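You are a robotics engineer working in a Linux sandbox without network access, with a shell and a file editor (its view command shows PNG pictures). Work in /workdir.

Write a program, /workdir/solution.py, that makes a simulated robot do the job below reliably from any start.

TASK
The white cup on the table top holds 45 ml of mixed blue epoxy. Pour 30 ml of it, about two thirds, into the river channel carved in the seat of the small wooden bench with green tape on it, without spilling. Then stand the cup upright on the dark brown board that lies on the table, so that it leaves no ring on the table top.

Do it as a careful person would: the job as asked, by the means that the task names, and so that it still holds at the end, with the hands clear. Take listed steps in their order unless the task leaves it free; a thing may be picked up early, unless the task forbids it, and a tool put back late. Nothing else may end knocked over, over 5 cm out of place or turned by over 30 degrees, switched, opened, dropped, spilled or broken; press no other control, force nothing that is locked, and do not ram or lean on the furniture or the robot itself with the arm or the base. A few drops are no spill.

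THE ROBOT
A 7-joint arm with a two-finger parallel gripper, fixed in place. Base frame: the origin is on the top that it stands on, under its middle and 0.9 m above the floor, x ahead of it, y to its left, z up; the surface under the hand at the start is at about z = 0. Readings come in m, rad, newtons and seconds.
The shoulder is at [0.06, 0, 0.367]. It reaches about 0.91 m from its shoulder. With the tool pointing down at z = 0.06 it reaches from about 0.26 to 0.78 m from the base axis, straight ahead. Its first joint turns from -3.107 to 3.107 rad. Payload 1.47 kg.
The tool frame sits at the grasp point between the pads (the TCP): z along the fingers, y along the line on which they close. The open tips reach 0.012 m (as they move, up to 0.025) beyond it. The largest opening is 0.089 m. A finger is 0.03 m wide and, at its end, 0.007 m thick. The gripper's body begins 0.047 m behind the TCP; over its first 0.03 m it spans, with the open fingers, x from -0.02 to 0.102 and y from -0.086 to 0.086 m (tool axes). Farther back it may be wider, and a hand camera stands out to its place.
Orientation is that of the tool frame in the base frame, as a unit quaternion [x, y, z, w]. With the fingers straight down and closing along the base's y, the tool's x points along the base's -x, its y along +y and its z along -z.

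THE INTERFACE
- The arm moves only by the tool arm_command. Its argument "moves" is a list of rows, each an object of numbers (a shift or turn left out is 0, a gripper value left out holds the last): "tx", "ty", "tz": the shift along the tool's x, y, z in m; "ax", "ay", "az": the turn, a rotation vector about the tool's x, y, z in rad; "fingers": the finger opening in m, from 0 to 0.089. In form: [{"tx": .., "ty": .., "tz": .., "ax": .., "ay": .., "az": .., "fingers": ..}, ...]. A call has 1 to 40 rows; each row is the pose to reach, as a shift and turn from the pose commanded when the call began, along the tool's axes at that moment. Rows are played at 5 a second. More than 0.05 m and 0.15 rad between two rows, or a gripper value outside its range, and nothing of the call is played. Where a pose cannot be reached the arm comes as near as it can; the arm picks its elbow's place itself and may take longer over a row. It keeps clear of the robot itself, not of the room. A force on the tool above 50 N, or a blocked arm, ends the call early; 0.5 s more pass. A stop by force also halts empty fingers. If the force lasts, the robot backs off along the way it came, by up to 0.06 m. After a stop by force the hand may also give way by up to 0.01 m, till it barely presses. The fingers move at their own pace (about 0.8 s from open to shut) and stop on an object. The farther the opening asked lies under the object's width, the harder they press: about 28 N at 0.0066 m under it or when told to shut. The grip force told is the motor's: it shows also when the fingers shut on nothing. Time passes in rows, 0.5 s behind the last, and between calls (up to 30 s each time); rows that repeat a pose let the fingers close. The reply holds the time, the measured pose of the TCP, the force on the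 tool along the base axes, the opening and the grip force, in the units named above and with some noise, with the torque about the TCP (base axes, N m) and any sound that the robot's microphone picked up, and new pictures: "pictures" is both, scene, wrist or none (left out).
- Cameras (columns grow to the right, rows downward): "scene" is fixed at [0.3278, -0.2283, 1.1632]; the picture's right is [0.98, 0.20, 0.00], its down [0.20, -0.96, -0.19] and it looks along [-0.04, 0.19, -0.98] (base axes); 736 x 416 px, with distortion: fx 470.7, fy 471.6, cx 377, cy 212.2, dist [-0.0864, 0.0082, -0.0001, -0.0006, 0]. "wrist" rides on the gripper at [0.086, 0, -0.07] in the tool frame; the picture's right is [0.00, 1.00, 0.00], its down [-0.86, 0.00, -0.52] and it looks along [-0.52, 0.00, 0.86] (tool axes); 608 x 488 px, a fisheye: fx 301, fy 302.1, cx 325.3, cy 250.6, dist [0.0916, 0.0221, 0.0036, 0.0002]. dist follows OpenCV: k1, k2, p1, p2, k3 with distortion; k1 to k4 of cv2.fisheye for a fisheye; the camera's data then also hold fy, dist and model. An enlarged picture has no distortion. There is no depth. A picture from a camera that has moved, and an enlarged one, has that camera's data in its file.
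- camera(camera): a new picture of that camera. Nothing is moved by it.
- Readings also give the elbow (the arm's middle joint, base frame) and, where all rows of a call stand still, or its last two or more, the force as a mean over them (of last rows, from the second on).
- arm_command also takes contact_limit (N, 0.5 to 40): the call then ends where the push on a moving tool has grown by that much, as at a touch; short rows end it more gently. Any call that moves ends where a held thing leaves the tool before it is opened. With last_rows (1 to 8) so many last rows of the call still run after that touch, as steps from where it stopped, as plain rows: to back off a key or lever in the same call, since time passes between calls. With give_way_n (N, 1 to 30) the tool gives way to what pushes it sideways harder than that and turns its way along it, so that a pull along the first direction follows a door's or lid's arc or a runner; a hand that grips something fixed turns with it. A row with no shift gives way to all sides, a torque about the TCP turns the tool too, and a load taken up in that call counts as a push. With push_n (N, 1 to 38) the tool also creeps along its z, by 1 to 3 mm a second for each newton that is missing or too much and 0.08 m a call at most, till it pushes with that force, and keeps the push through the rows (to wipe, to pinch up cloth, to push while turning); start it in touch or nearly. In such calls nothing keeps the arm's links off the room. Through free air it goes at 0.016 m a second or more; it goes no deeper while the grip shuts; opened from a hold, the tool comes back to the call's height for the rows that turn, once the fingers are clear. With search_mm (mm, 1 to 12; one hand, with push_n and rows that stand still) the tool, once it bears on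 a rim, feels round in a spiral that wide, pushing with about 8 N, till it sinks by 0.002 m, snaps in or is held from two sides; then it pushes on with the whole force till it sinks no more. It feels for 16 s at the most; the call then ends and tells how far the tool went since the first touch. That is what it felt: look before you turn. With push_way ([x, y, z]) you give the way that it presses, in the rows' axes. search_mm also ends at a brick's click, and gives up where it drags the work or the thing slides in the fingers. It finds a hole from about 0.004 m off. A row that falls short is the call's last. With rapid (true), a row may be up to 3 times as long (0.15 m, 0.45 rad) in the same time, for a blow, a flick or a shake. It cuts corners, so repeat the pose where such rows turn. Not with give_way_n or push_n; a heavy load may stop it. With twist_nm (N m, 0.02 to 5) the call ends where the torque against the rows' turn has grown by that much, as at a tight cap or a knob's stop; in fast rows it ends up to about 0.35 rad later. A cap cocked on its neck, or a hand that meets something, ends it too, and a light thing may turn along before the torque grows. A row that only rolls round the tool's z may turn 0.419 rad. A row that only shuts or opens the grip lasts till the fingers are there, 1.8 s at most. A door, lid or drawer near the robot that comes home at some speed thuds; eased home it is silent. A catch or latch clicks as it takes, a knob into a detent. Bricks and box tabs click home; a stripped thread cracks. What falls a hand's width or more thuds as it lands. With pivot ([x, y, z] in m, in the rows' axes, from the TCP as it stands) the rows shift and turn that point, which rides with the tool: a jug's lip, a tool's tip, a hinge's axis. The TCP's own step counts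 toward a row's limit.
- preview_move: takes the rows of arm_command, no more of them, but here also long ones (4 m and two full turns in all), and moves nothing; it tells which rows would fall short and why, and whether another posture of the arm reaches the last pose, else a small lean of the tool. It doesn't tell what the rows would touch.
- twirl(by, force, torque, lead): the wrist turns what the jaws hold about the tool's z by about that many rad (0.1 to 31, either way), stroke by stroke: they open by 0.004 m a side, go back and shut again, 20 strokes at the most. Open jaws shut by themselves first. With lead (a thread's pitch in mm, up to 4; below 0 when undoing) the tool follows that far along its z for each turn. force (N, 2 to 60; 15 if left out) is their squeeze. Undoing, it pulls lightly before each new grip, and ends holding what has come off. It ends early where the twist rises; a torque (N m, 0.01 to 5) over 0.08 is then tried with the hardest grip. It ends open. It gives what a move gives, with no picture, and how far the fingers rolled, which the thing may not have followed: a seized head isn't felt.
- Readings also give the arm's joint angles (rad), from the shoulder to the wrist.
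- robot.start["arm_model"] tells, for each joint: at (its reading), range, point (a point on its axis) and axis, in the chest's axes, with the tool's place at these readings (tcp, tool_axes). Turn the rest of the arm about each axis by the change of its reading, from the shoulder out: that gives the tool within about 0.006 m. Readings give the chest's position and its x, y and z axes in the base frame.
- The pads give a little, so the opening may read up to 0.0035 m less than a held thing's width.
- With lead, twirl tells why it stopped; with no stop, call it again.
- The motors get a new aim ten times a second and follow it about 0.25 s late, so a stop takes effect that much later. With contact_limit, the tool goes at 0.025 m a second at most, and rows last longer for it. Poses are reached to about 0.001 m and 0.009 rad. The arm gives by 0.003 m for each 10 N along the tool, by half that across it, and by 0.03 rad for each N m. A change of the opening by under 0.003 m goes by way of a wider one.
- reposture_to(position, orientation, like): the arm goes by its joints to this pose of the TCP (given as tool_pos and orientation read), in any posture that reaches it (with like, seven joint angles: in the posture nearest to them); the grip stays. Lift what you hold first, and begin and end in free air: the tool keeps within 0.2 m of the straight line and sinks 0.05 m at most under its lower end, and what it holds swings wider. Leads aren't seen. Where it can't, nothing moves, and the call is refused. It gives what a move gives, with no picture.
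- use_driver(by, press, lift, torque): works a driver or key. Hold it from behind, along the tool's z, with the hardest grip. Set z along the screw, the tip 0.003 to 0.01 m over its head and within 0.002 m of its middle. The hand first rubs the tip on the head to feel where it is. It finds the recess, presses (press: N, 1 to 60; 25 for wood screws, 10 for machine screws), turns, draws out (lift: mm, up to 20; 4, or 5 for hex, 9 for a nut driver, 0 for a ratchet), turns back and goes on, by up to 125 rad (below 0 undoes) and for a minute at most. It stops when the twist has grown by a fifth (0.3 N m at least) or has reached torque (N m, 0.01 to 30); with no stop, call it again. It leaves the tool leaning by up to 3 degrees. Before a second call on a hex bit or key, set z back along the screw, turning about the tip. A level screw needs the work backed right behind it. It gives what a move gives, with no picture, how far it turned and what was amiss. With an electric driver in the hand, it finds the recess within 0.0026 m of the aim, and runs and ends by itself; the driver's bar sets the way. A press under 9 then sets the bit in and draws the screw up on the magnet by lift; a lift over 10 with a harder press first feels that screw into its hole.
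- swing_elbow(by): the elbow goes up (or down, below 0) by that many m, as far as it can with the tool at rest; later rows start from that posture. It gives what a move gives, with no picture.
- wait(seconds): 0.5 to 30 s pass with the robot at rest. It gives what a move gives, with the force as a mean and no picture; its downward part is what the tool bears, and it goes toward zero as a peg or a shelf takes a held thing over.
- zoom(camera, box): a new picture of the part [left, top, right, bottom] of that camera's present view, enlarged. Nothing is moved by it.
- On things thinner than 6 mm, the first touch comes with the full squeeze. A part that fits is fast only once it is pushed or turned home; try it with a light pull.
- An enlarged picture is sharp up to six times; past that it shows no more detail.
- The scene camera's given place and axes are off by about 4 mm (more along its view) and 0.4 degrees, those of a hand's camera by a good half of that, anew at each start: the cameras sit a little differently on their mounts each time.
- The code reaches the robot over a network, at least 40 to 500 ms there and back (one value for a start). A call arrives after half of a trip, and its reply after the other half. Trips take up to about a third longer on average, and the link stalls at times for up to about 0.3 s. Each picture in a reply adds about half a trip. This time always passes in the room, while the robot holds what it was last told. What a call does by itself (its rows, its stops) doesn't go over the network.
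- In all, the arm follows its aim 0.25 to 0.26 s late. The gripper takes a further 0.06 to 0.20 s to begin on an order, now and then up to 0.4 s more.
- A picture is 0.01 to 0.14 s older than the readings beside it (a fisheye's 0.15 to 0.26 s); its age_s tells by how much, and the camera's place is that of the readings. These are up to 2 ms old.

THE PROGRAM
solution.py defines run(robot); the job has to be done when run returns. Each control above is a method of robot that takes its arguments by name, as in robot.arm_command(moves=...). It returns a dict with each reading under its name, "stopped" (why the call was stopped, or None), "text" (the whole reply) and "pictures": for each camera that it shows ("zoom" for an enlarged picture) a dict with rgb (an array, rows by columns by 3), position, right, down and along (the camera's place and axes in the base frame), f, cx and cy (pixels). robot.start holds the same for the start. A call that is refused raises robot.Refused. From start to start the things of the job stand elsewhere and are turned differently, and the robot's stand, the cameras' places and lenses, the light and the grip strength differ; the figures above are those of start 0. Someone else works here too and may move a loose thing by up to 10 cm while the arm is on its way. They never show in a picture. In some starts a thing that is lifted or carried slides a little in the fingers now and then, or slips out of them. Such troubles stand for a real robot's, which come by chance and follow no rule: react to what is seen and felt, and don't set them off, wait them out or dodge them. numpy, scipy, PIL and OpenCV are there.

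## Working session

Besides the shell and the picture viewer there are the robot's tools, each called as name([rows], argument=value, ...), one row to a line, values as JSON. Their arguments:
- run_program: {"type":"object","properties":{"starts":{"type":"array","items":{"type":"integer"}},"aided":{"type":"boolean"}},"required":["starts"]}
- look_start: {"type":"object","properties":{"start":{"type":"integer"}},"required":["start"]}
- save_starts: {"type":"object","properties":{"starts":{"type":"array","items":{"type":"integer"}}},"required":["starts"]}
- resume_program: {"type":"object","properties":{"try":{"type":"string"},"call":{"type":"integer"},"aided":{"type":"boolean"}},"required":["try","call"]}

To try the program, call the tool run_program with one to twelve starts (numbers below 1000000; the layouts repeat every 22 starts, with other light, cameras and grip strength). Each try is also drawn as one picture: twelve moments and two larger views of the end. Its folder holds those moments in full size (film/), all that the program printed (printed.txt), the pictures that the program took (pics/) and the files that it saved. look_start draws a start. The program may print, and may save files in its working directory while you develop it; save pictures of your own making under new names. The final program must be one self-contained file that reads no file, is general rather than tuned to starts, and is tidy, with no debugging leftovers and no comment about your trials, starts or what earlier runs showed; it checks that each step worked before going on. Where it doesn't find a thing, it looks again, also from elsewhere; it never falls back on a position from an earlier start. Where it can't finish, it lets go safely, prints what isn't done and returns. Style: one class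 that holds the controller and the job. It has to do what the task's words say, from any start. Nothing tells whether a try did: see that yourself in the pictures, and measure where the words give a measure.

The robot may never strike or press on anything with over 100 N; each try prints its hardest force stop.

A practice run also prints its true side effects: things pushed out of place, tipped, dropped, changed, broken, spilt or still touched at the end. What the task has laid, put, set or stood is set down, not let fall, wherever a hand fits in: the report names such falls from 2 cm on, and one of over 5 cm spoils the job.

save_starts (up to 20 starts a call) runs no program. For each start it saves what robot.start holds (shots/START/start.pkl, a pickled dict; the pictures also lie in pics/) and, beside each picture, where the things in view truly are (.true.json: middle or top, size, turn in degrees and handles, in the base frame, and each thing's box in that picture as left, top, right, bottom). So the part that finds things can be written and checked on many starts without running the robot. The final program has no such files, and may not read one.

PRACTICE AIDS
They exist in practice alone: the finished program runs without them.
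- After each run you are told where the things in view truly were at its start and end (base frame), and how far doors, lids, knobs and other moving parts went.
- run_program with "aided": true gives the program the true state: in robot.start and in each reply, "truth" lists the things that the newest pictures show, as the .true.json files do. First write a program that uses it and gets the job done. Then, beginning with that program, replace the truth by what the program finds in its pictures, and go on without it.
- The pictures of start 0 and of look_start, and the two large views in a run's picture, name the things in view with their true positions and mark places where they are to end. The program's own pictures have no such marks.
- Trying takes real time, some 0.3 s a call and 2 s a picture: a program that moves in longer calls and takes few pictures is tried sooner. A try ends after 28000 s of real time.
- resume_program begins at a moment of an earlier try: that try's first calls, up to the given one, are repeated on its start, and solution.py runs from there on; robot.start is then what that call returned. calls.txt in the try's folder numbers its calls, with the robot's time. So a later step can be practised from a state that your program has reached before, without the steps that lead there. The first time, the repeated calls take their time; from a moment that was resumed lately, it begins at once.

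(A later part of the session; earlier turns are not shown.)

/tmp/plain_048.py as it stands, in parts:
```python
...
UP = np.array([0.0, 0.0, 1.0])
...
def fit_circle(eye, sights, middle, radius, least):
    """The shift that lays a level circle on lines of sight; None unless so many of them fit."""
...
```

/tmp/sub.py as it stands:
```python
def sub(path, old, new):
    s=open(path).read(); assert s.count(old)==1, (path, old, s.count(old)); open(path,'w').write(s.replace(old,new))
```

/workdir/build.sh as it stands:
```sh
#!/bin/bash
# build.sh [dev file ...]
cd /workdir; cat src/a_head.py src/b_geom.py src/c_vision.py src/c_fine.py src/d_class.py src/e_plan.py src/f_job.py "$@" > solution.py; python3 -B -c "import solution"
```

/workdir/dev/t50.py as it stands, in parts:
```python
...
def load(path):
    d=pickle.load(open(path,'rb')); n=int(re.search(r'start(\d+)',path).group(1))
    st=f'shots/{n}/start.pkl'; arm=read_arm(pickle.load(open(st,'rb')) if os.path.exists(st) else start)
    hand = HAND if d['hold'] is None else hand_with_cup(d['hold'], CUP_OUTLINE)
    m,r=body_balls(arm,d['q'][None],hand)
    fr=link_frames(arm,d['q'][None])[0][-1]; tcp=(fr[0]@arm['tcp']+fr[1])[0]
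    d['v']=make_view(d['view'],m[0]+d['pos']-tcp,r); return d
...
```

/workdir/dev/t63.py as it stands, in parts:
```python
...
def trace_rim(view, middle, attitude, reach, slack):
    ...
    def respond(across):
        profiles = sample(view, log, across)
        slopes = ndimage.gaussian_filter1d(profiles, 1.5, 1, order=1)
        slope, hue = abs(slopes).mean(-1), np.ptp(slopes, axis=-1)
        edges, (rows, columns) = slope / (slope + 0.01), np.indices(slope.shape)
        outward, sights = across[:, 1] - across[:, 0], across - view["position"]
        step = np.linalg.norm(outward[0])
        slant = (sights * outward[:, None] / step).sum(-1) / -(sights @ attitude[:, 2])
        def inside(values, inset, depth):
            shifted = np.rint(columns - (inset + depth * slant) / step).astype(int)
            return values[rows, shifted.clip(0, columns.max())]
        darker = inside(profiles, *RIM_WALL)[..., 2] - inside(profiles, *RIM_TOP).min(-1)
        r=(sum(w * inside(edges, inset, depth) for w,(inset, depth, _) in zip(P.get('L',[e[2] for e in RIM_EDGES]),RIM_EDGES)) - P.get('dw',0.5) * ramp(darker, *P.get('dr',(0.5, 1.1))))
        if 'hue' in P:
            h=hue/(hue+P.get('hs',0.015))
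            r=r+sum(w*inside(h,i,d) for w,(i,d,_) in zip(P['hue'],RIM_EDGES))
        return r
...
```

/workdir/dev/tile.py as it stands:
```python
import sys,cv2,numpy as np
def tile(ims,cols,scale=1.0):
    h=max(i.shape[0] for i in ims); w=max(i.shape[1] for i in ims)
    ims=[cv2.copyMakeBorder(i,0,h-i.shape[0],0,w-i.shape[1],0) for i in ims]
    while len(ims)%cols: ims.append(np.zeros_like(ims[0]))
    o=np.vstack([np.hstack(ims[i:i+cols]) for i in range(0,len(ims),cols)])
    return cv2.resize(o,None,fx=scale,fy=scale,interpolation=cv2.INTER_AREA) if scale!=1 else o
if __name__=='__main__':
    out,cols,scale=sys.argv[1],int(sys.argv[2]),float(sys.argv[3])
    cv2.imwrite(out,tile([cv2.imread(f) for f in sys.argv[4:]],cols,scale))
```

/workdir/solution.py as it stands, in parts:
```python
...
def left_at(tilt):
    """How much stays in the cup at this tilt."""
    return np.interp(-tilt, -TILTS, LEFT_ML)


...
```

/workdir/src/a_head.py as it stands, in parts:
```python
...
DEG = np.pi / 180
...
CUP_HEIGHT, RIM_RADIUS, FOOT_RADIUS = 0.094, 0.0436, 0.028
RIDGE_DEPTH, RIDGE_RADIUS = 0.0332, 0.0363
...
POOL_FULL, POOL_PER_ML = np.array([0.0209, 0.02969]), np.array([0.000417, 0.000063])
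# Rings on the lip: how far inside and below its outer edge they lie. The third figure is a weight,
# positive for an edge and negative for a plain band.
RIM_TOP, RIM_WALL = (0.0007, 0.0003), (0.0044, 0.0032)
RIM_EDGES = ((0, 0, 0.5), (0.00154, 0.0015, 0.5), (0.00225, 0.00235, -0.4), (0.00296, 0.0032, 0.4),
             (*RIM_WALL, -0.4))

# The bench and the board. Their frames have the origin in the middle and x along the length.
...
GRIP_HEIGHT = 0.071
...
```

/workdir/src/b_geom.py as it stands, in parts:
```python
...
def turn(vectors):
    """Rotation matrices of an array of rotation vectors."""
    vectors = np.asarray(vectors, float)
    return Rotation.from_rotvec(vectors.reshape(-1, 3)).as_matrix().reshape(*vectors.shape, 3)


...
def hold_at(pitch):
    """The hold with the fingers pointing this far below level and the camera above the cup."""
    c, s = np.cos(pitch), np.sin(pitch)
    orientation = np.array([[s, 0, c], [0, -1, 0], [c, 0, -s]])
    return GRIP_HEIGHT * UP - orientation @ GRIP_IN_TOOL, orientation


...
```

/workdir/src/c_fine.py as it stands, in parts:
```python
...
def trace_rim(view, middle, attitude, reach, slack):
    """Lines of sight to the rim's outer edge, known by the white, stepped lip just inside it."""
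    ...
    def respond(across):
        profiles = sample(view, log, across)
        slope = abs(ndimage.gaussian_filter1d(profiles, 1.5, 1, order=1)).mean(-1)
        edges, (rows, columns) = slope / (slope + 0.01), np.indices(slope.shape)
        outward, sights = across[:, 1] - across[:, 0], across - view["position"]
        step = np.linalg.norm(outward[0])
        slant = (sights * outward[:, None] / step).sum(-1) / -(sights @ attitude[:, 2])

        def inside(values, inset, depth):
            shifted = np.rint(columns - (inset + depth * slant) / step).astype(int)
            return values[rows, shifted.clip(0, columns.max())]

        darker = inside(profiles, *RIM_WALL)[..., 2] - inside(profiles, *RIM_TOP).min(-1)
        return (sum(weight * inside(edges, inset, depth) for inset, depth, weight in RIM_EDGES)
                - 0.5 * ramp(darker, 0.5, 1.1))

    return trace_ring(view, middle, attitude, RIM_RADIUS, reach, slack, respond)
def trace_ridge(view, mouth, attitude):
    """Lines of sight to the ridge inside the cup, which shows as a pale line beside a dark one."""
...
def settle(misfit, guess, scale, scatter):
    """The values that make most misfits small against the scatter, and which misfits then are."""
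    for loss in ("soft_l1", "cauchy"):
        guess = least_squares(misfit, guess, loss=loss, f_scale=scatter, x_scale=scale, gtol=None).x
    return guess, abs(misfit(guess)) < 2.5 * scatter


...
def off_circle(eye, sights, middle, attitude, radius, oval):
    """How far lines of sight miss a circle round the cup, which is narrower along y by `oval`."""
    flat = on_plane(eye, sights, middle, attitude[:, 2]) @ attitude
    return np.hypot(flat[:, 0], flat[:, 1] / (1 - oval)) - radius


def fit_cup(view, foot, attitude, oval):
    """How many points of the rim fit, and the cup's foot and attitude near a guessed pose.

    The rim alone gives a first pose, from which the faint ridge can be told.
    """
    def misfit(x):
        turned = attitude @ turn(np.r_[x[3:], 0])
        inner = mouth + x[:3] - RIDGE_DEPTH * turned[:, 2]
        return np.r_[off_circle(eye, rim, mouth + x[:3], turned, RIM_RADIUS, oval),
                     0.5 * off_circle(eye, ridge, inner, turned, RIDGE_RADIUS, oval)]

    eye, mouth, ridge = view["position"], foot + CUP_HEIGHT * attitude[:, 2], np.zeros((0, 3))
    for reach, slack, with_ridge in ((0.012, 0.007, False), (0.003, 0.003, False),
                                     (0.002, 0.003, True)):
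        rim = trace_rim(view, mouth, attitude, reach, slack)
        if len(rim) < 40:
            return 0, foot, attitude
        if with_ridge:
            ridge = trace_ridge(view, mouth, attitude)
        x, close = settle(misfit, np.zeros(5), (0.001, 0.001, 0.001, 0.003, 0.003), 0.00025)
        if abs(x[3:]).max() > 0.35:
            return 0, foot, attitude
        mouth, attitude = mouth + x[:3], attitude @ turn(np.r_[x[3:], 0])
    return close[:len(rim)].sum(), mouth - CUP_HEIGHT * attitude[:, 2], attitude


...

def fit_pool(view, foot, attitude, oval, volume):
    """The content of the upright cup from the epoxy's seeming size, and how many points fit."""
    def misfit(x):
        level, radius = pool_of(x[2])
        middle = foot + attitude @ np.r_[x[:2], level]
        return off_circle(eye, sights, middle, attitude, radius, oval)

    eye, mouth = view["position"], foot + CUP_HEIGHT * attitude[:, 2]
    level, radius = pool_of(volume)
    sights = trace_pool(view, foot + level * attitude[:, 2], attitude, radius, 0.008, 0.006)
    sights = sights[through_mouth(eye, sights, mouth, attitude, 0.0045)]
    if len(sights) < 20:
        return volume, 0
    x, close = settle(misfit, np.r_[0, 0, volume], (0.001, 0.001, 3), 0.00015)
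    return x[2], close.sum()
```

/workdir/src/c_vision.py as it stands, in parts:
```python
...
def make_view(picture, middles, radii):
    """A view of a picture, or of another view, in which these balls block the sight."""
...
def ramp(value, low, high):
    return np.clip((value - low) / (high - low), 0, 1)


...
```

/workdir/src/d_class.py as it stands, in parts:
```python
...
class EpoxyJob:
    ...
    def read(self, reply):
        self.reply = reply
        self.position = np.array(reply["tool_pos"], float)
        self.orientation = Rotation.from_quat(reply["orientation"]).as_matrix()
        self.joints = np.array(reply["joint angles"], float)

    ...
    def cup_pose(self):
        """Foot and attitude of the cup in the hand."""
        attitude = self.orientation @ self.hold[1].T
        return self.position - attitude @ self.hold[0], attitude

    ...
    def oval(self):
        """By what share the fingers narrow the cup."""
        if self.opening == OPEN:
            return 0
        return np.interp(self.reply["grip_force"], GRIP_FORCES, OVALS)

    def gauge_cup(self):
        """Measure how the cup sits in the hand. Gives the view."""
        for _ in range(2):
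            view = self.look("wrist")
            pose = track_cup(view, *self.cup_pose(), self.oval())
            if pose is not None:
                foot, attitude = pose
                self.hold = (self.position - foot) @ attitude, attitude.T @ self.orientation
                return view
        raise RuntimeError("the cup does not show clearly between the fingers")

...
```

```bash
cd /workdir; cp -r src /tmp/src_048; python3 - <<'E'
import sys; sys.path.insert(0,'/tmp')
from sub import sub
sub('src/a_head.py',"""# Rings on the lip: how far inside and below its outer edge they lie. The third figure is a weight,
# positive for an edge and negative for a plain band.
RIM_TOP, RIM_WALL = (0.0007, 0.0003), (0.0044, 0.0032)
RIM_EDGES = ((0, 0, 0.5), (0.00154, 0.0015, 0.5), (0.00225, 0.00235, -0.4), (0.00296, 0.0032, 0.4),
             (*RIM_WALL, -0.4))
""","""# Rings on the lip: how far inside and below its outer edge they lie, and how much a change of
# lightness and a change of hue across each speak for the lip being there.
RIM_TOP, RIM_WALL = (0.0007, 0.0003), (0.0044, 0.0032)
RIM_RINGS = ((0, 0), (0.00154, 0.0015), (0.00225, 0.00235), (0.00296, 0.0032), RIM_WALL)
RIM_WEIGHTS = ((0.6, 0.25), (0.4, -0.15), (-0.3, -0.35), (0.45, 0), (-0.2, -0.1))
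""")
sub('src/c_fine.py',"""        slope = abs(ndimage.gaussian_filter1d(profiles, 1.5, 1, order=1)).mean(-1)
        edges, (rows, columns) = slope / (slope + 0.01), np.indices(slope.shape)
""","""        slopes = ndimage.gaussian_filter1d(profiles, 1.5, 1, order=1)
        changes = np.stack([abs(slopes).mean(-1), np.ptp(slopes, axis=-1)], -1)
        edges, (rows, columns) = changes / (changes + (0.01, 0.005)), np.indices(across.shape[:2])
""")
sub('src/c_fine.py',"""        return (sum(weight * inside(edges, inset, depth) for inset, depth, weight in RIM_EDGES)
                - 0.5 * ramp(darker, 0.5, 1.1))
""","""        return (sum(inside(edges @ weights, *at) for at, weights in zip(RIM_RINGS, RIM_WEIGHTS))
                - ramp(darker, 0.5, 1.1))
""")
s=open('src/c_fine.py').read()
a=s.index('def fit_cup('); b=s.index('def fit_pool(')
s=s[:a]+'''def fit_cup(view, mouth, attitude, oval, reaches):
    """How many points fit, and the cup's mouth and attitude, sought within each reach in turn.

    The rim alone gives a first pose, from which the faint ridge can be told. How deep the ridge
    seems to lie depends on the light, so that is fitted as well.
    """
    def misfit(x):
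        turned = attitude @ turn(np.r_[x[3:5], 0])
        inner = mouth + x[:3] - (RIDGE_DEPTH + x[5]) * turned[:, 2]
        return np.r_[off_circle(eye, rim, mouth + x[:3], turned, RIM_RADIUS, oval),
                     0.5 * off_circle(eye, ridge, inner, turned, RIDGE_RADIUS, oval), 0.1 * x[5]]

    eye = view["position"]
    for reach in reaches:
        rim = trace_rim(view, mouth, attitude, reach, max(0.6 * reach, 0.003))
        ridge = trace_ridge(view, mouth, attitude) if reach == reaches[-1] else rim[:0]
        x, close = settle(misfit, np.zeros(6), np.repeat((0.001, 0.003), 3), 0.00025)
        if len(rim) < 40 or abs(x[3:5]).max() > 0.35:
            return 0, mouth, attitude
        mouth, attitude = mouth + x[:3], attitude @ turn(np.r_[x[3:5], 0])
    return close.sum() if close[:len(rim)].sum() > 65 else 0, mouth, attitude


def track_cup(view, tcp, foot, attitude, oval):
    """The cup's foot and attitude, where it was or slid toward the finger tips; None if unclear."""
    near, far = (0.003, 0.002), (0.012, 0.003, 0.002)
    best = (0, None, None)
    for forward, down, reaches in ((0, 0, near), (0, 0, far), (0.01, 0.003, far),
                                   (0.018, 0.009, far), (-0.008, 0, far), (0, 0.018, far)):
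        guess = foot + attitude @ (forward, 0, CUP_HEIGHT - down)
        count, mouth, turned = fit_cup(view, guess, attitude, oval, reaches)
        # What seems a rim below the fingers can only be the ridge.
        if count > best[0] and (mouth - tcp) @ turned[:, 2] > 0:
            best = count, mouth - CUP_HEIGHT * turned[:, 2], turned
        if best[0] > 150:
            break
    return best[1:] if best[0] else None


'''+s[b:]
open('src/c_fine.py','w').write(s)
sub('src/d_class.py',"track_cup(view, *self.cup_pose(), self.oval())","track_cup(view, self.position, *self.cup_pose(), self.oval())")
E
./build.sh; cat > dev/t65.py <<'E'
# the built gauge: sequential tracking, perturbed starts, and empty hands
import sys,time; sys.path.insert(0,'dev')
from t52 import *
import pickle
from multiprocessing import Pool
cv2.setNumThreads(1)
C=[]; _f=S.fit_cup
def spy(*a): r=_f(*a); C.append(r); return r
S.fit_cup=spy
def gauge(v,pos,foot,att,oval):
    C.clear(); r=S.track_cup(v,pos,foot,att,oval)
    return r,(0 if r is None else max(c[0] for c in C if c[2] is r[1]))
def one(f):
    out=[]; hold=None; rng=np.random.default_rng(len(f)+sum(map(ord,f)))
    for o in pickle.load(open(f,'rb')):
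        R,pos=o['R'],o['pos']
        if hold is None: hold=hold_at(np.arcsin(-R[2,2]))
        v=make_view(o['view'],np.zeros((0,3)),np.zeros(0))
        att=R@hold[1].T; foot=pos-att@hold[0]; t=time.process_time()
        r,c=gauge(v,pos,foot,att,o['oval']); t=time.process_time()-t
        if r is not None: foot,att=r; hold=(pos-foot)@att,att.T@R
        e=np.full(3,np.nan) if o['centre'] is None else (foot+0.047*att[:,2]-o['centre'])@att
        tl=np.degrees(np.arccos(min(att[2,2],1))); pe=None
        if r is not None and rng.random()<(0.5 if tl>30 else 0.12):
            sl=np.array([rng.uniform(-0.003,0.015),rng.uniform(-0.001,0.001),-rng.uniform(0,0.015)]); rot=np.array([rng.uniform(-4,4),rng.uniform(-4,14),0])*DEG
            a2=att@turn(-rot); f2=foot+att@(0,0,GRIP_HEIGHT)-a2@(0,0,GRIP_HEIGHT)-att@sl
            r2,c2=gauge(v,pos,f2,a2,o['oval'])
            pe=(np.inf if r2 is None else round(float(np.linalg.norm(r2[0]-foot))*1000,1),int(c2),np.round(sl*1000).tolist(),np.round(rot/DEG).tolist())
        out.append(dict(name=o['name'],c=int(c),e=e*1000,dt=tl-o['tilt'] if o['tilt'] is not None else np.nan,tl=tl,roll=np.degrees(hold[1][2,1]),t=t,pe=pe,hold=hold))
    return out
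if __name__=='__main__':
    with Pool(2) as pool: Rs=pool.map(one,sorted(glob.glob('/tmp/seq/*.pkl')),1)
    pickle.dump(Rs,open('/tmp/G.pkl','wb'))
    R=sum(Rs,[]); g=lambda L,k: np.array([r[k] for r in L],float)
    for nm,T in (('tilted',[r for r in R if r['tl']>30]),('upright',[r for r in R if r['tl']<=30])):
        e=np.linalg.norm(g(T,'e'),axis=1); dt=g(T,'dt')
        print(nm,len(T),'count pct',np.percentile(g(T,'c'),[0,1,5,25,50]),f"pos {np.nanmedian(e):.2f} >4 {(e>4).sum()} tilt {np.nanmean(dt):.2f} sd {np.nanstd(dt):.3f} >1 {(abs(dt)>1).sum()} time {g(T,'t').mean():.2f} max {g(T,'t').max():.1f}")
        print('  ',[(r['name'],r['c'],round(float(r['dt']),1),np.round(r['e']).tolist()) for r in T if r['c']<125 or abs(r['dt'])>(1 if nm=='tilted' else 2) or np.linalg.norm(r['e'])>4.5])
        Pe=[r for r in T if r['pe']]; print('   perturbed',len(Pe),[(r['name'],r['c'],r['pe']) for r in Pe if r['pe'][0]>2.5])
E
export OMP_NUM_THREADS=1 OPENBLAS_NUM_THREADS=1; time python3 dev/t65.py
```

```text
tilted 288 count pct [129.   140.48 152.   161.   168.  ] pos 1.38 >4 0 tilt -0.01 sd 0.341 >1 0 time 0.21 max 2.3
   []
   perturbed 125 [('033_start37:031', 137, (3.7, 138, [2.0, -0.0, -14.0], [3.0, 11.0, 0.0])), ('033_start4:023', 188, (4.2, 151, [13.0, 0.0, -8.0], [1.0, 2.0, 0.0])), ('034_start11:023', 182, (2.6, 154, [8.0, 0.0, -9.0], [-1.0, 8.0, 0.0])), ('034_start32:030', 171, (6.1, 165, [6.0, 1.0, -12.0], [-2.0, 10.0, 0.0])), ('034_start32:033', 174, (8.7, 151, [14.0, 1.0, -6.0], [3.0, 5.0, 0.0])), ('045_start9:040', 188, (4.9, 166, [12.0, 1.0, -6.0], [-1.0, 7.0, 0.0])), ('046_start7:047', 188, (5.2, 152, [11.0, 1.0, -3.0], [-0.0, 12.0, 0.0])), ('047_start123:46', 163, (7.2, 151, [10.0, -1.0, -8.0], [2.0, 5.0, 0.0])), ('048_start131:46', 164, (6.2, 157, [10.0,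 -1.0, -8.0], [2.0, 5.0, 0.0]))]
upright 827 count pct [  0. 164. 172. 183. 186.] pos 1.42 >4 0 tilt 0.20 sd 0.455 >1 4 time 0.13 max 2.1
   [('047_start118:16', 0, nan, [nan, nan, nan]), ('047_start118:19', 0, nan, [nan, nan, nan]), ('047_start122:84', 0, nan, [nan, nan, nan]), ('047_start122:86', 0, nan, [nan, nan, nan])]
   perturbed 104 [('033_start4:053', 184, (4.0, 163, [6.0, 0.0, -11.0], [-1.0, 7.0, 0.0])), ('034_start11:021', 188, (3.5, 160, [-2.0, -0.0, -12.0], [2.0, -1.0, 0.0])), ('034_start11:041', 188, (5.1, 163, [6.0, 1.0, -7.0], [-2.0, 9.0, 0.0])), ('034_start32:049', 185, (4.2, 142, [11.0, 0.0, -13.0], [-3.0, -3.0, 0.0])), ('034_start38:021', 188, (6.2, 162, [7.0, -1.0, -9.0], [3.0, 1.0, 0.0])), ('034_start39:041', 186, (7.5, 156, [9.0, 0.0, -2.0], [1.0, 4.0, 0.0])), ('046_start12:029', 181, (4.4, 132, [-3.0, -1.0, -12.0], [-3.0, -1.0, 0.0])), ('046_start13:092', 188, (6.5, 157, [10.0, 0.0, -12.0], [2.0, 8.0, 0.0])), ('047_start117:51', 186, (8.2, 168, [7.0, 0.0, -6.0], [0.0, 11.0, 0.0])), ('047_start118:32', 188, (4.7, 164, [10.0, -1.0, -4.0], [-1.0, 11.0, 0.0])), ('047_start118:64', 183, (3.4, 161, [13.0, 1.0, -6.0], [-0.0, 2.0, 0.0])), ('047_start123:60', 187, (7.6, 173, [3.0, 0.0, -12.0], [-0.0, 2.0, 0.0])), ('048_start125:59', 174, (4.2, 125, [-3.0, 0.0, -11.0], [-4.0, -0.0, 0.0])), ('048_start127:61', 185, (3.5, 155, [3.0, -0.0, -4.0], [0.0, 5.0, 0.0])), ('048_start127:63', 185, (3.9, 155, [8.0, -0.0, -6.0], [1.0, 11.0, 0.0])), ('048_start134:53', 178, (3.5, 156, [7.0, 0.0, -6.0], [0.0, 11.0, 0.0])), ('049_start134:020', 186, (5.2, 172, [10.0, -1.0, -4.0], [-1.0, 11.0, 0.0])), ('049_start36:063', 185, (4.4, 151, [1.0, -0.0, -11.0], [1.0, 14.0, 0.0]))]
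real	2m43.771s
user	5m19.750s
sys	0m3.313s
```

```bash
cd /workdir; python3 - <<'E'
import sys; sys.path.insert(0,'/tmp')
from sub import sub
sub('src/c_fine.py',"return close.sum() if close[:len(rim)].sum() > 65 else 0, mouth, attitude","return close[:len(rim)].sum(), mouth, attitude")
sub('src/c_fine.py','''"""How many points fit, and the cup's mouth and attitude, sought within each reach in turn.''','''"""How many rim points fit, and the cup's mouth and attitude, sought within each reach in turn.''')
sub('src/c_fine.py',"""(0.012, 0.003, 0.002)
    best = (0, None, None)""","""(0.012, 0.005, 0.003, 0.002)
    best = (65, None, None)""")
sub('src/c_fine.py',"""        if best[0] > 150:
            break
    return best[1:] if best[0] else None""","""        if best[0] > 105:
            break
    return None if best[1] is None else best[1:]""")
sub('dev/t65.py',"r['c']<125","r['c']<92")
E
./build.sh; export OMP_NUM_THREADS=1 OPENBLAS_NUM_THREADS=1; time python3 dev/t65.py; python3 dev/tile.py out/a.png 4 0.6 runs/047_start118/pics/01[69]_wrist.png runs/047_start122/pics/08[46]_wrist.png
```

```text
tilted 288 count pct [ 92.    95.    99.35 107.   113.  ] pos 1.38 >4 0 tilt -0.00 sd 0.346 >1 0 time 0.49 max 2.6
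   []
   perturbed 125 []
upright 827 count pct [  0. 109. 115. 118. 119.] pos 1.42 >4 0 tilt 0.20 sd 0.474 >1 5 time 0.14 max 3.0
   [('034_start37:039', 102, -2.8, [-1.0, 2.0, -2.0]), ('047_start118:16', 0, nan, [nan, nan, nan]), ('047_start118:19', 0, nan, [nan, nan, nan]), ('047_start122:84', 0, nan, [nan, nan, nan]), ('047_start122:86', 0, nan, [nan, nan, nan])]
   perturbed 104 [('034_start32:049', 119, (4.2, 101, [11.0, 0.0, -13.0], [-3.0, -3.0, 0.0])), ('046_start12:029', 119, (4.6, 94, [-3.0, -1.0, -12.0], [-3.0, -1.0, 0.0])), ('048_start125:59', 117, (3.8, 90, [-3.0, 0.0, -11.0], [-4.0, -0.0, 0.0]))]
real	3m56.648s
user	7m38.469s
sys	0m5.333s
```

View /workdir/out/a.png

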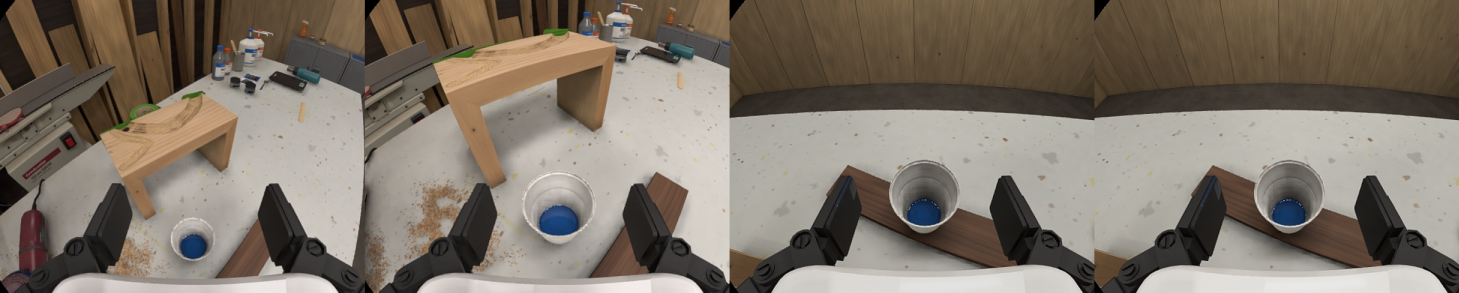

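```bash
cd /workdir; cat > dev/t66.py <<'E'
import sys; sys.path.insert(0,'dev')
from t65 import *
import importlib.util
sp=importlib.util.spec_from_file_location('old','/tmp/plain_048.py'); O=importlib.util.module_from_spec(sp); sp.loader.exec_module(O)
def one(run):
    A=[];B=[]
    for p in sorted(glob.glob(run+'/v*.pkl')):
        d=pickle.load(open(p,'rb'))
        if d['hold'] is not None or d['camera']!='wrist' or d['box'] is not None or 'mixing cup' not in d['truth']: continue
        v=make_view(d['view'],np.zeros((0,3)),np.zeros(0)); hold=hold_at(16*DEG)
        att=d['R']@hold[1].T; foot=d['pos']-att@hold[0]
        r,c=gauge(v,d['pos'],foot,att,0.025); A.append((p[5:],int(max(x[0] for x in C)),r is not None))
        t=np.array(d['truth']['mixing cup']['centre'])-0.047*UP
        if np.linalg.norm(t-d['pos'])<0.22:
            f=t+(0.006,-0.005,0); o=[]
            for M in (O,S):
                s=M.trace_rim(v,f+CUP_HEIGHT*UP,np.eye(3),0.012,0.003); sh=fit_circle(v['position'],s,f+CUP_HEIGHT*UP,RIM_RADIUS,60)
                o.append(np.nan if sh is None else np.linalg.norm(f+sh-t)*1000)
            for M in (O,S):
                f2=t+0.1*d['R'][:,1]*(1,1,0)
                s=M.trace_rim(v,f2+CUP_HEIGHT*UP,np.eye(3),0.012,0.003); o.append(fit_circle(v['position'],s,f2+CUP_HEIGHT*UP,RIM_RADIUS,60) is not None)
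            B.append(o)
    return A,B
if __name__=='__main__':
    with Pool(2) as pool: R=pool.map(one,[r for k in ('033','034','046','049') for r in sorted(glob.glob(f'runs/{k}_start*'))],1)
    A=sum((r[0] for r in R),[]); B=np.array(sum((r[1] for r in R),[]),float)
    print(len(A),np.percentile([a[1] for a in A],[50,90,99,100]),[a for a in A if a[1]>58 or a[2]])
    print(len(B),'nan',np.isnan(B).sum(0),'med',np.nanmedian(B,0),'max',np.nanmax(B,0),'false',B[:,2:].sum(0))
E
export OMP_NUM_THREADS=1 OPENBLAS_NUM_THREADS=1; time python3 dev/t66.py; cat runs/048_start126/printed.txt; ls runs/048_start126/pics | grep png | tr '\n' ' '
```

```text
234 [41.   52.   62.67 65.  ] [('033_start31/v005.pkl', 63, False), ('034_start19/v005.pkl', 65, False), ('034_start36/v005.pkl', 65, False), ('034_start37/v005.pkl', 62, False), ('046_start7/v005.pkl', 60, False), ('049_start36/v005.pkl', 62, False)]
146 nan [15  3  0  0] med [1.33848806 1.20282867 0.         0.        ] max [4.67959372 3.73693854 0.         0.        ] false [0. 0.]
Trouble: the cup is not wholly on the board.
Poured about 30 ml into the channel.
The cup stands on the board.
000_scene.png 000_wrist.png 001_scene.png 002_wrist.png 005_scene.png 006_wrist.png 009_wrist.png 010_zoom.png 013_wrist.png 020_wrist.png 021_scene.png 022_wrist.png 025_scene.png 026_wrist.png 027_wrist.png 030_wrist.png 034_wrist.png 040_wrist.png 045_wrist.png 052_wrist.png 053_zoom.png 054_scene.png 055_wrist.png 058_scene.png 059_wrist.png 061_wrist.png 062_scene.png 064_wrist.png 065_scene.png 068_wrist.png 074_wrist.png 075_zoom.png 076_wrist.png 082_scene.png 083_wrist.png 085_scene.png 086_wrist.png 088_wrist.png 089_zoom.png 092_wrist.png 099_scene.png 100_wrist.png 103_scene.png 104_wrist.png 106_wrist.png 107_scene.png 109_wrist.png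 110_scene.png 113_wrist.png 119_wrist.png 120_zoom.png 121_wrist.png 
real	4m51.341s
user	9m17.677s
sys	0m8.781s
```

```bash
cd /workdir; sed -i 's/best = (65, None, None)/best = (75, None, None)/' src/c_fine.py; ./build.sh; r=runs/048_start126/pics; python3 dev/tile.py out/a.png 3 0.85 $r/058_scene.png $r/059_wrist.png $r/061_wrist.png $r/062_scene.png $r/064_wrist.png $r/068_wrist.png $r/076_wrist.png $r/082_scene.png $r/121_wrist.png
```

```text
(no output)
```

View /workdir/out/a.png

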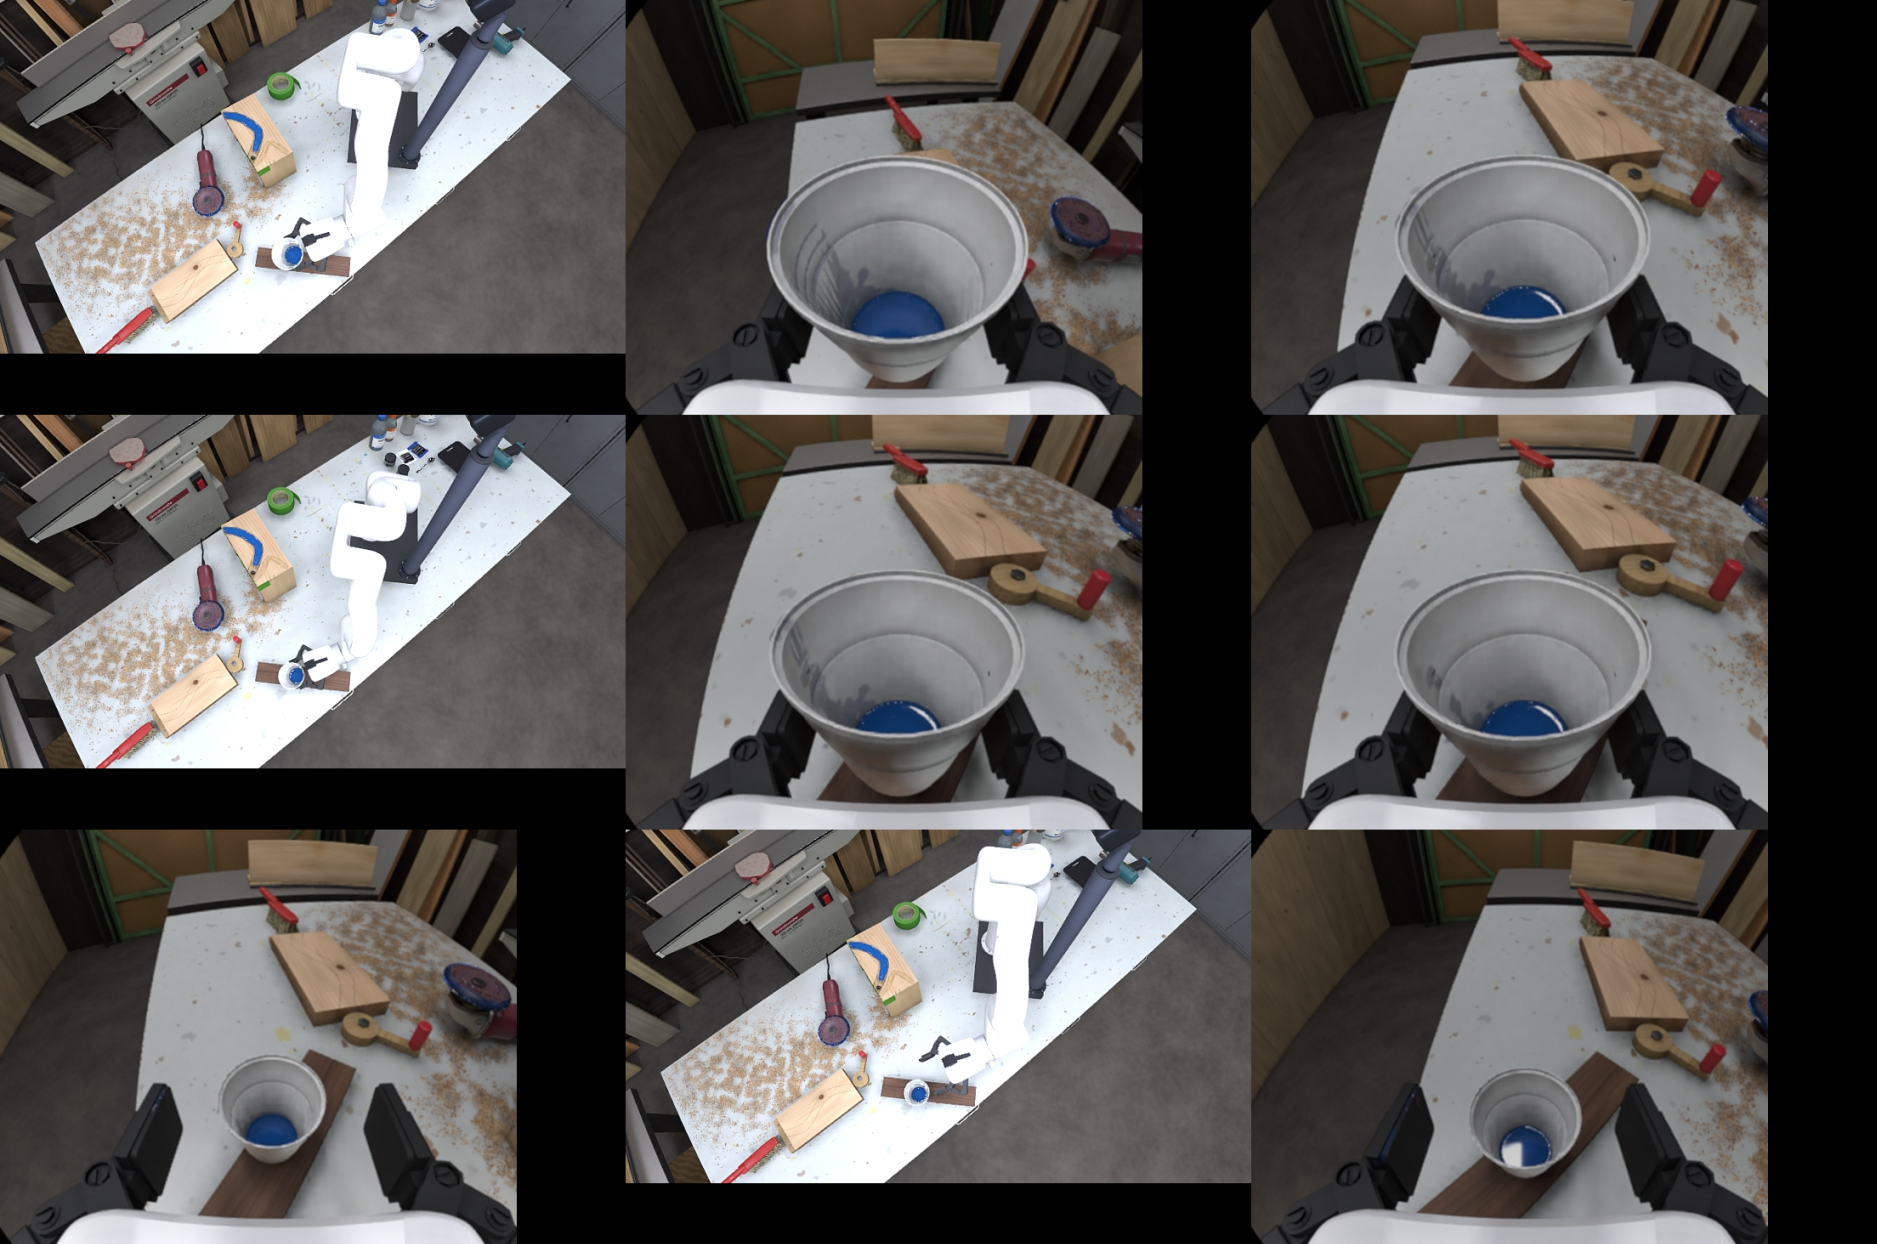

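```bash
cd /workdir; python3 - <<'E'
import pickle,re,numpy as np,sys
sys.path.insert(0,'.')
from solution import *
for L in pickle.load(open('/tmp/G.pkl','rb')):
    run=L[0]['name'].split(':')[0]; t=open(f'runs/{run}/printed.txt').read()
    if 'reading' not in t: continue
    m=max(r['tl'] for r in L)
    print(run,f"tilt {m:.1f} law {left_at(m*DEG):.1f}",'read',re.findall(r'reading \[\((.*?)\)',t),'LEVEL',re.findall(r'LEVEL (\S+)',t))
E
```

```text
033_start1 tilt 80.6 law 13.2 read ['11.6, 90'] LEVEL ['(np.float64(10.7),']
033_start17 tilt 80.4 law 13.7 read ['12.0, 74'] LEVEL ['(np.float64(11.1),']
033_start2 tilt 80.0 law 14.8 read ['15.9, 80'] LEVEL ['(np.float64(17.0),']
033_start22 tilt 80.4 law 13.7 read ['12.2, 87'] LEVEL ['(np.float64(9.0),']
033_start3 tilt 80.3 law 13.8 read ['15.6, 68'] LEVEL ['(np.float64(16.2),']
033_start31 tilt 80.1 law 14.5 read ['12.1, 88'] LEVEL ['(np.float64(15.3),']
033_start37 tilt 80.6 law 13.1 read ['15.6, 40'] LEVEL []
033_start4 tilt 79.7 law 15.5 read ['14.6, 85'] LEVEL ['(np.float64(15.9),']
033_start5 tilt 79.7 law 15.5 read ['15.8, 85'] LEVEL ['(np.float64(15.5),']
033_start7 tilt 80.8 law 12.7 read ['14.0, 82'] LEVEL ['(np.float64(15.9),']
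034_start11 tilt 80.1 law 14.5 read ['15.8, 82'] LEVEL ['(np.float64(15.8),']
034_start13 tilt 80.2 law 14.1 read ['15.1, 70'] LEVEL ['(np.float64(15.6),']
034_start18 tilt 80.7 law 13.0 read ['14.6, 80'] LEVEL ['(np.float64(16.1),']
034_start19 tilt 79.6 law 15.8 read ['15.6, 77'] LEVEL ['(np.float64(16.8),']
034_start21 tilt 78.9 law 18.0 read ['17.2, 87'] LEVEL ['(np.float64(17.4),']
034_start28 tilt 79.3 law 16.9 read ['16.5, 72'] LEVEL ['(np.float64(16.0),']
034_start30 tilt 80.2 law 14.2 read ['14.3, 78'] LEVEL ['(np.float64(16.0),']
034_start32 tilt 79.6 law 15.8 read ['16.4, 79'] LEVEL ['(np.float64(17.7),']
034_start36 tilt 81.8 law 10.1 read ['22.9, 74', '8.9, 42'] LEVEL ['(np.float64(9.6),']
034_start37 tilt 79.7 law 15.7 read ['17.9, 79'] LEVEL ['(np.float64(17.9),']
034_start38 tilt 80.1 law 14.5 read ['15.1, 88'] LEVEL ['(np.float64(15.9),']
034_start39 tilt 79.4 law 16.6 read ['16.5, 88'] LEVEL ['(np.float64(17.4),']
037_start103 tilt 80.5 law 13.4 read ['13.0, 96'] LEVEL ['(np.float64(13.0),']
037_start104 tilt 79.8 law 15.4 read ['14.9, 36'] LEVEL ['(np.float64(17.4),']
045_start14 tilt 79.5 law 16.1 read ['16.8, 90'] LEVEL ['17.1']
045_start2 tilt 79.2 law 17.0 read ['16.3, 81'] LEVEL ['17.1']
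045_start5 tilt 80.0 law 14.8 read ['15.6, 93'] LEVEL ['16.1']
045_start9 tilt 79.7 law 15.5 read ['16.5, 80'] LEVEL ['16.1']
046_start12 tilt 79.6 law 15.8 read ['14.7, 75'] LEVEL ['15.5']
046_start13 tilt 79.6 law 15.8 read ['17.0, 80'] LEVEL ['18.0']
046_start19 tilt 79.6 law 15.8 read ['12.1, 76'] LEVEL ['11.0']
046_start2 tilt 80.7 law 12.9 read ['14.5, 82'] LEVEL ['15.7']
046_start5 tilt 80.3 law 13.8 read ['13.2, 92'] LEVEL ['12.6']
046_start7 tilt 80.1 law 14.5 read ['13.1, 90'] LEVEL ['16.7']
049_start103 tilt 80.5 law 13.5 read ['15.2, 95'] LEVEL ['15.4']
049_start104 tilt 80.3 law 14.0 read ['12.2, 56'] LEVEL ['13.0']
049_start113 tilt 79.5 law 16.2 read ['15.8, 67'] LEVEL ['15.5']
049_start116 tilt 80.0 law 14.6 read ['20.1, 110', '17.2, 94'] LEVEL ['17.9']
049_start134 tilt 79.4 law 16.5 read ['14.7, 84'] LEVEL ['10.0', '15.1']
049_start28 tilt 80.4 law 13.5 read ['13.3, 79'] LEVEL ['10.0']
049_start3 tilt 80.0 law 14.8 read ['17.0, 54'] LEVEL ['16.4']
049_start36 tilt 79.3 law 16.7 read ['16.0, 80'] LEVEL ['None']
049_start38 tilt 80.1 law 14.5 read ['14.7, 84'] LEVEL ['15.3']
```

```bash
cd /workdir; ./build.sh; awk 'length>100{print FILENAME": "FNR": "length}' solution.py; sed -n '/^def trace_rim/,/^def trace_ridge/p;/^def fit_cup/,/^def fit_pool/p' solution.py; grep -n RIM_EDGES solution.py
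```

```text
def trace_rim(view, middle, attitude, reach, slack):
    """Lines of sight to the rim's outer edge, known by the white, stepped lip just inside it."""
    log = blur(view["log"], 0.8)

    def respond(across):
        profiles = sample(view, log, across)
        slopes = ndimage.gaussian_filter1d(profiles, 1.5, 1, order=1)
        changes = np.stack([abs(slopes).mean(-1), np.ptp(slopes, axis=-1)], -1)
        edges, (rows, columns) = changes / (changes + (0.01, 0.005)), np.indices(across.shape[:2])
        outward, sights = across[:, 1] - across[:, 0], across - view["position"]
        step = np.linalg.norm(outward[0])
        slant = (sights * outward[:, None] / step).sum(-1) / -(sights @ attitude[:, 2])

        def inside(values, inset, depth):
            shifted = np.rint(columns - (inset + depth * slant) / step).astype(int)
            return values[rows, shifted.clip(0, columns.max())]

        darker = inside(profiles, *RIM_WALL)[..., 2] - inside(profiles, *RIM_TOP).min(-1)
        return (sum(inside(edges @ weights, *at) for at, weights in zip(RIM_RINGS, RIM_WEIGHTS))
                - ramp(darker, 0.5, 1.1))

    return trace_ring(view, middle, attitude, RIM_RADIUS, reach, slack, respond)


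def trace_ridge(view, mouth, attitude):
def fit_cup(view, mouth, attitude, oval, reaches):
    """How many rim points fit, and the cup's mouth and attitude, sought within each reach in turn.

    The rim alone gives a first pose, from which the faint ridge can be told. How deep the ridge
    seems to lie depends on the light, so that is fitted as well.
    """
    def misfit(x):
        turned = attitude @ turn(np.r_[x[3:5], 0])
        inner = mouth + x[:3] - (RIDGE_DEPTH + x[5]) * turned[:, 2]
        return np.r_[off_circle(eye, rim, mouth + x[:3], turned, RIM_RADIUS, oval),
                     0.5 * off_circle(eye, ridge, inner, turned, RIDGE_RADIUS, oval), 0.1 * x[5]]

    eye = view["position"]
    for reach in reaches:
        rim = trace_rim(view, mouth, attitude, reach, max(0.6 * reach, 0.003))
        ridge = trace_ridge(view, mouth, attitude) if reach == reaches[-1] else rim[:0]
        x, close = settle(misfit, np.zeros(6), np.repeat((0.001, 0.003), 3), 0.00025)
        if len(rim) < 40 or abs(x[3:5]).max() > 0.35:
            return 0, mouth, attitude
        mouth, attitude = mouth + x[:3], attitude @ turn(np.r_[x[3:5], 0])
    return close[:len(rim)].sum(), mouth, attitude


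def track_cup(view, tcp, foot, attitude, oval):
    """The cup's foot and attitude, where it was or slid toward the finger tips; None if unclear."""
    near, far = (0.003, 0.002), (0.012, 0.005, 0.003, 0.002)
    best = (75, None, None)
    for forward, down, reaches in ((0, 0, near), (0, 0, far), (0.01, 0.003, far),
                                   (0.018, 0.009, far), (-0.008, 0, far), (0, 0.018, far)):
        guess = foot + attitude @ (forward, 0, CUP_HEIGHT - down)
        count, mouth, turned = fit_cup(view, guess, attitude, oval, reaches)
        # What seems a rim below the fingers can only be the ridge.
        if count > best[0] and (mouth - tcp) @ turned[:, 2] > 0:
            best = count, mouth - CUP_HEIGHT * turned[:, 2], turned
        if best[0] > 105:
            break
    return None if best[1] is None else best[1:]


def fit_pool(view, foot, attitude, oval, volume):
```

```bash
cd /workdir; python3 - <<'E'
import sys; sys.path.insert(0,'/tmp')
from sub import sub
sub('src/c_fine.py',"""        ridge = trace_ridge(view, mouth, attitude) if reach == reaches[-1] else rim[:0]
""","""        if len(rim) < 40:
            return 0, mouth, attitude
        ridge = trace_ridge(view, mouth, attitude) if reach == reaches[-1] else np.zeros((0, 3))
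""")
sub('src/c_fine.py',"if len(rim) < 40 or abs(x[3:5]).max() > 0.35:","if abs(x[3:5]).max() > 0.35:")
E
./build.sh; awk 'length>100{print FILENAME": "FNR": "length}' solution.py; cp solution.py /tmp/plain_050.py; python3 -c "
import sys; sys.path.insert(0,'dev')
import t65
print([(r['c'],round(float(r['tl']),1)) for r in t65.one('/tmp/seq/048_start134.pkl')])"
```

```text
[(120, 0.4), (119, 0.5), (119, 0.6), (120, 0.2), (120, 0.1), (106, 43.0), (116, 64.5), (106, 75.1), (107, 77.8), (116, 1.5), (117, 0.1), (117, 0.2), (104, 45.1), (110, 71.8), (106, 79.3), (108, 82.2), (118, 0.1), (118, 0.2), (119, 5.6), (117, 5.9), (116, 5.8), (118, 5.3)]
```

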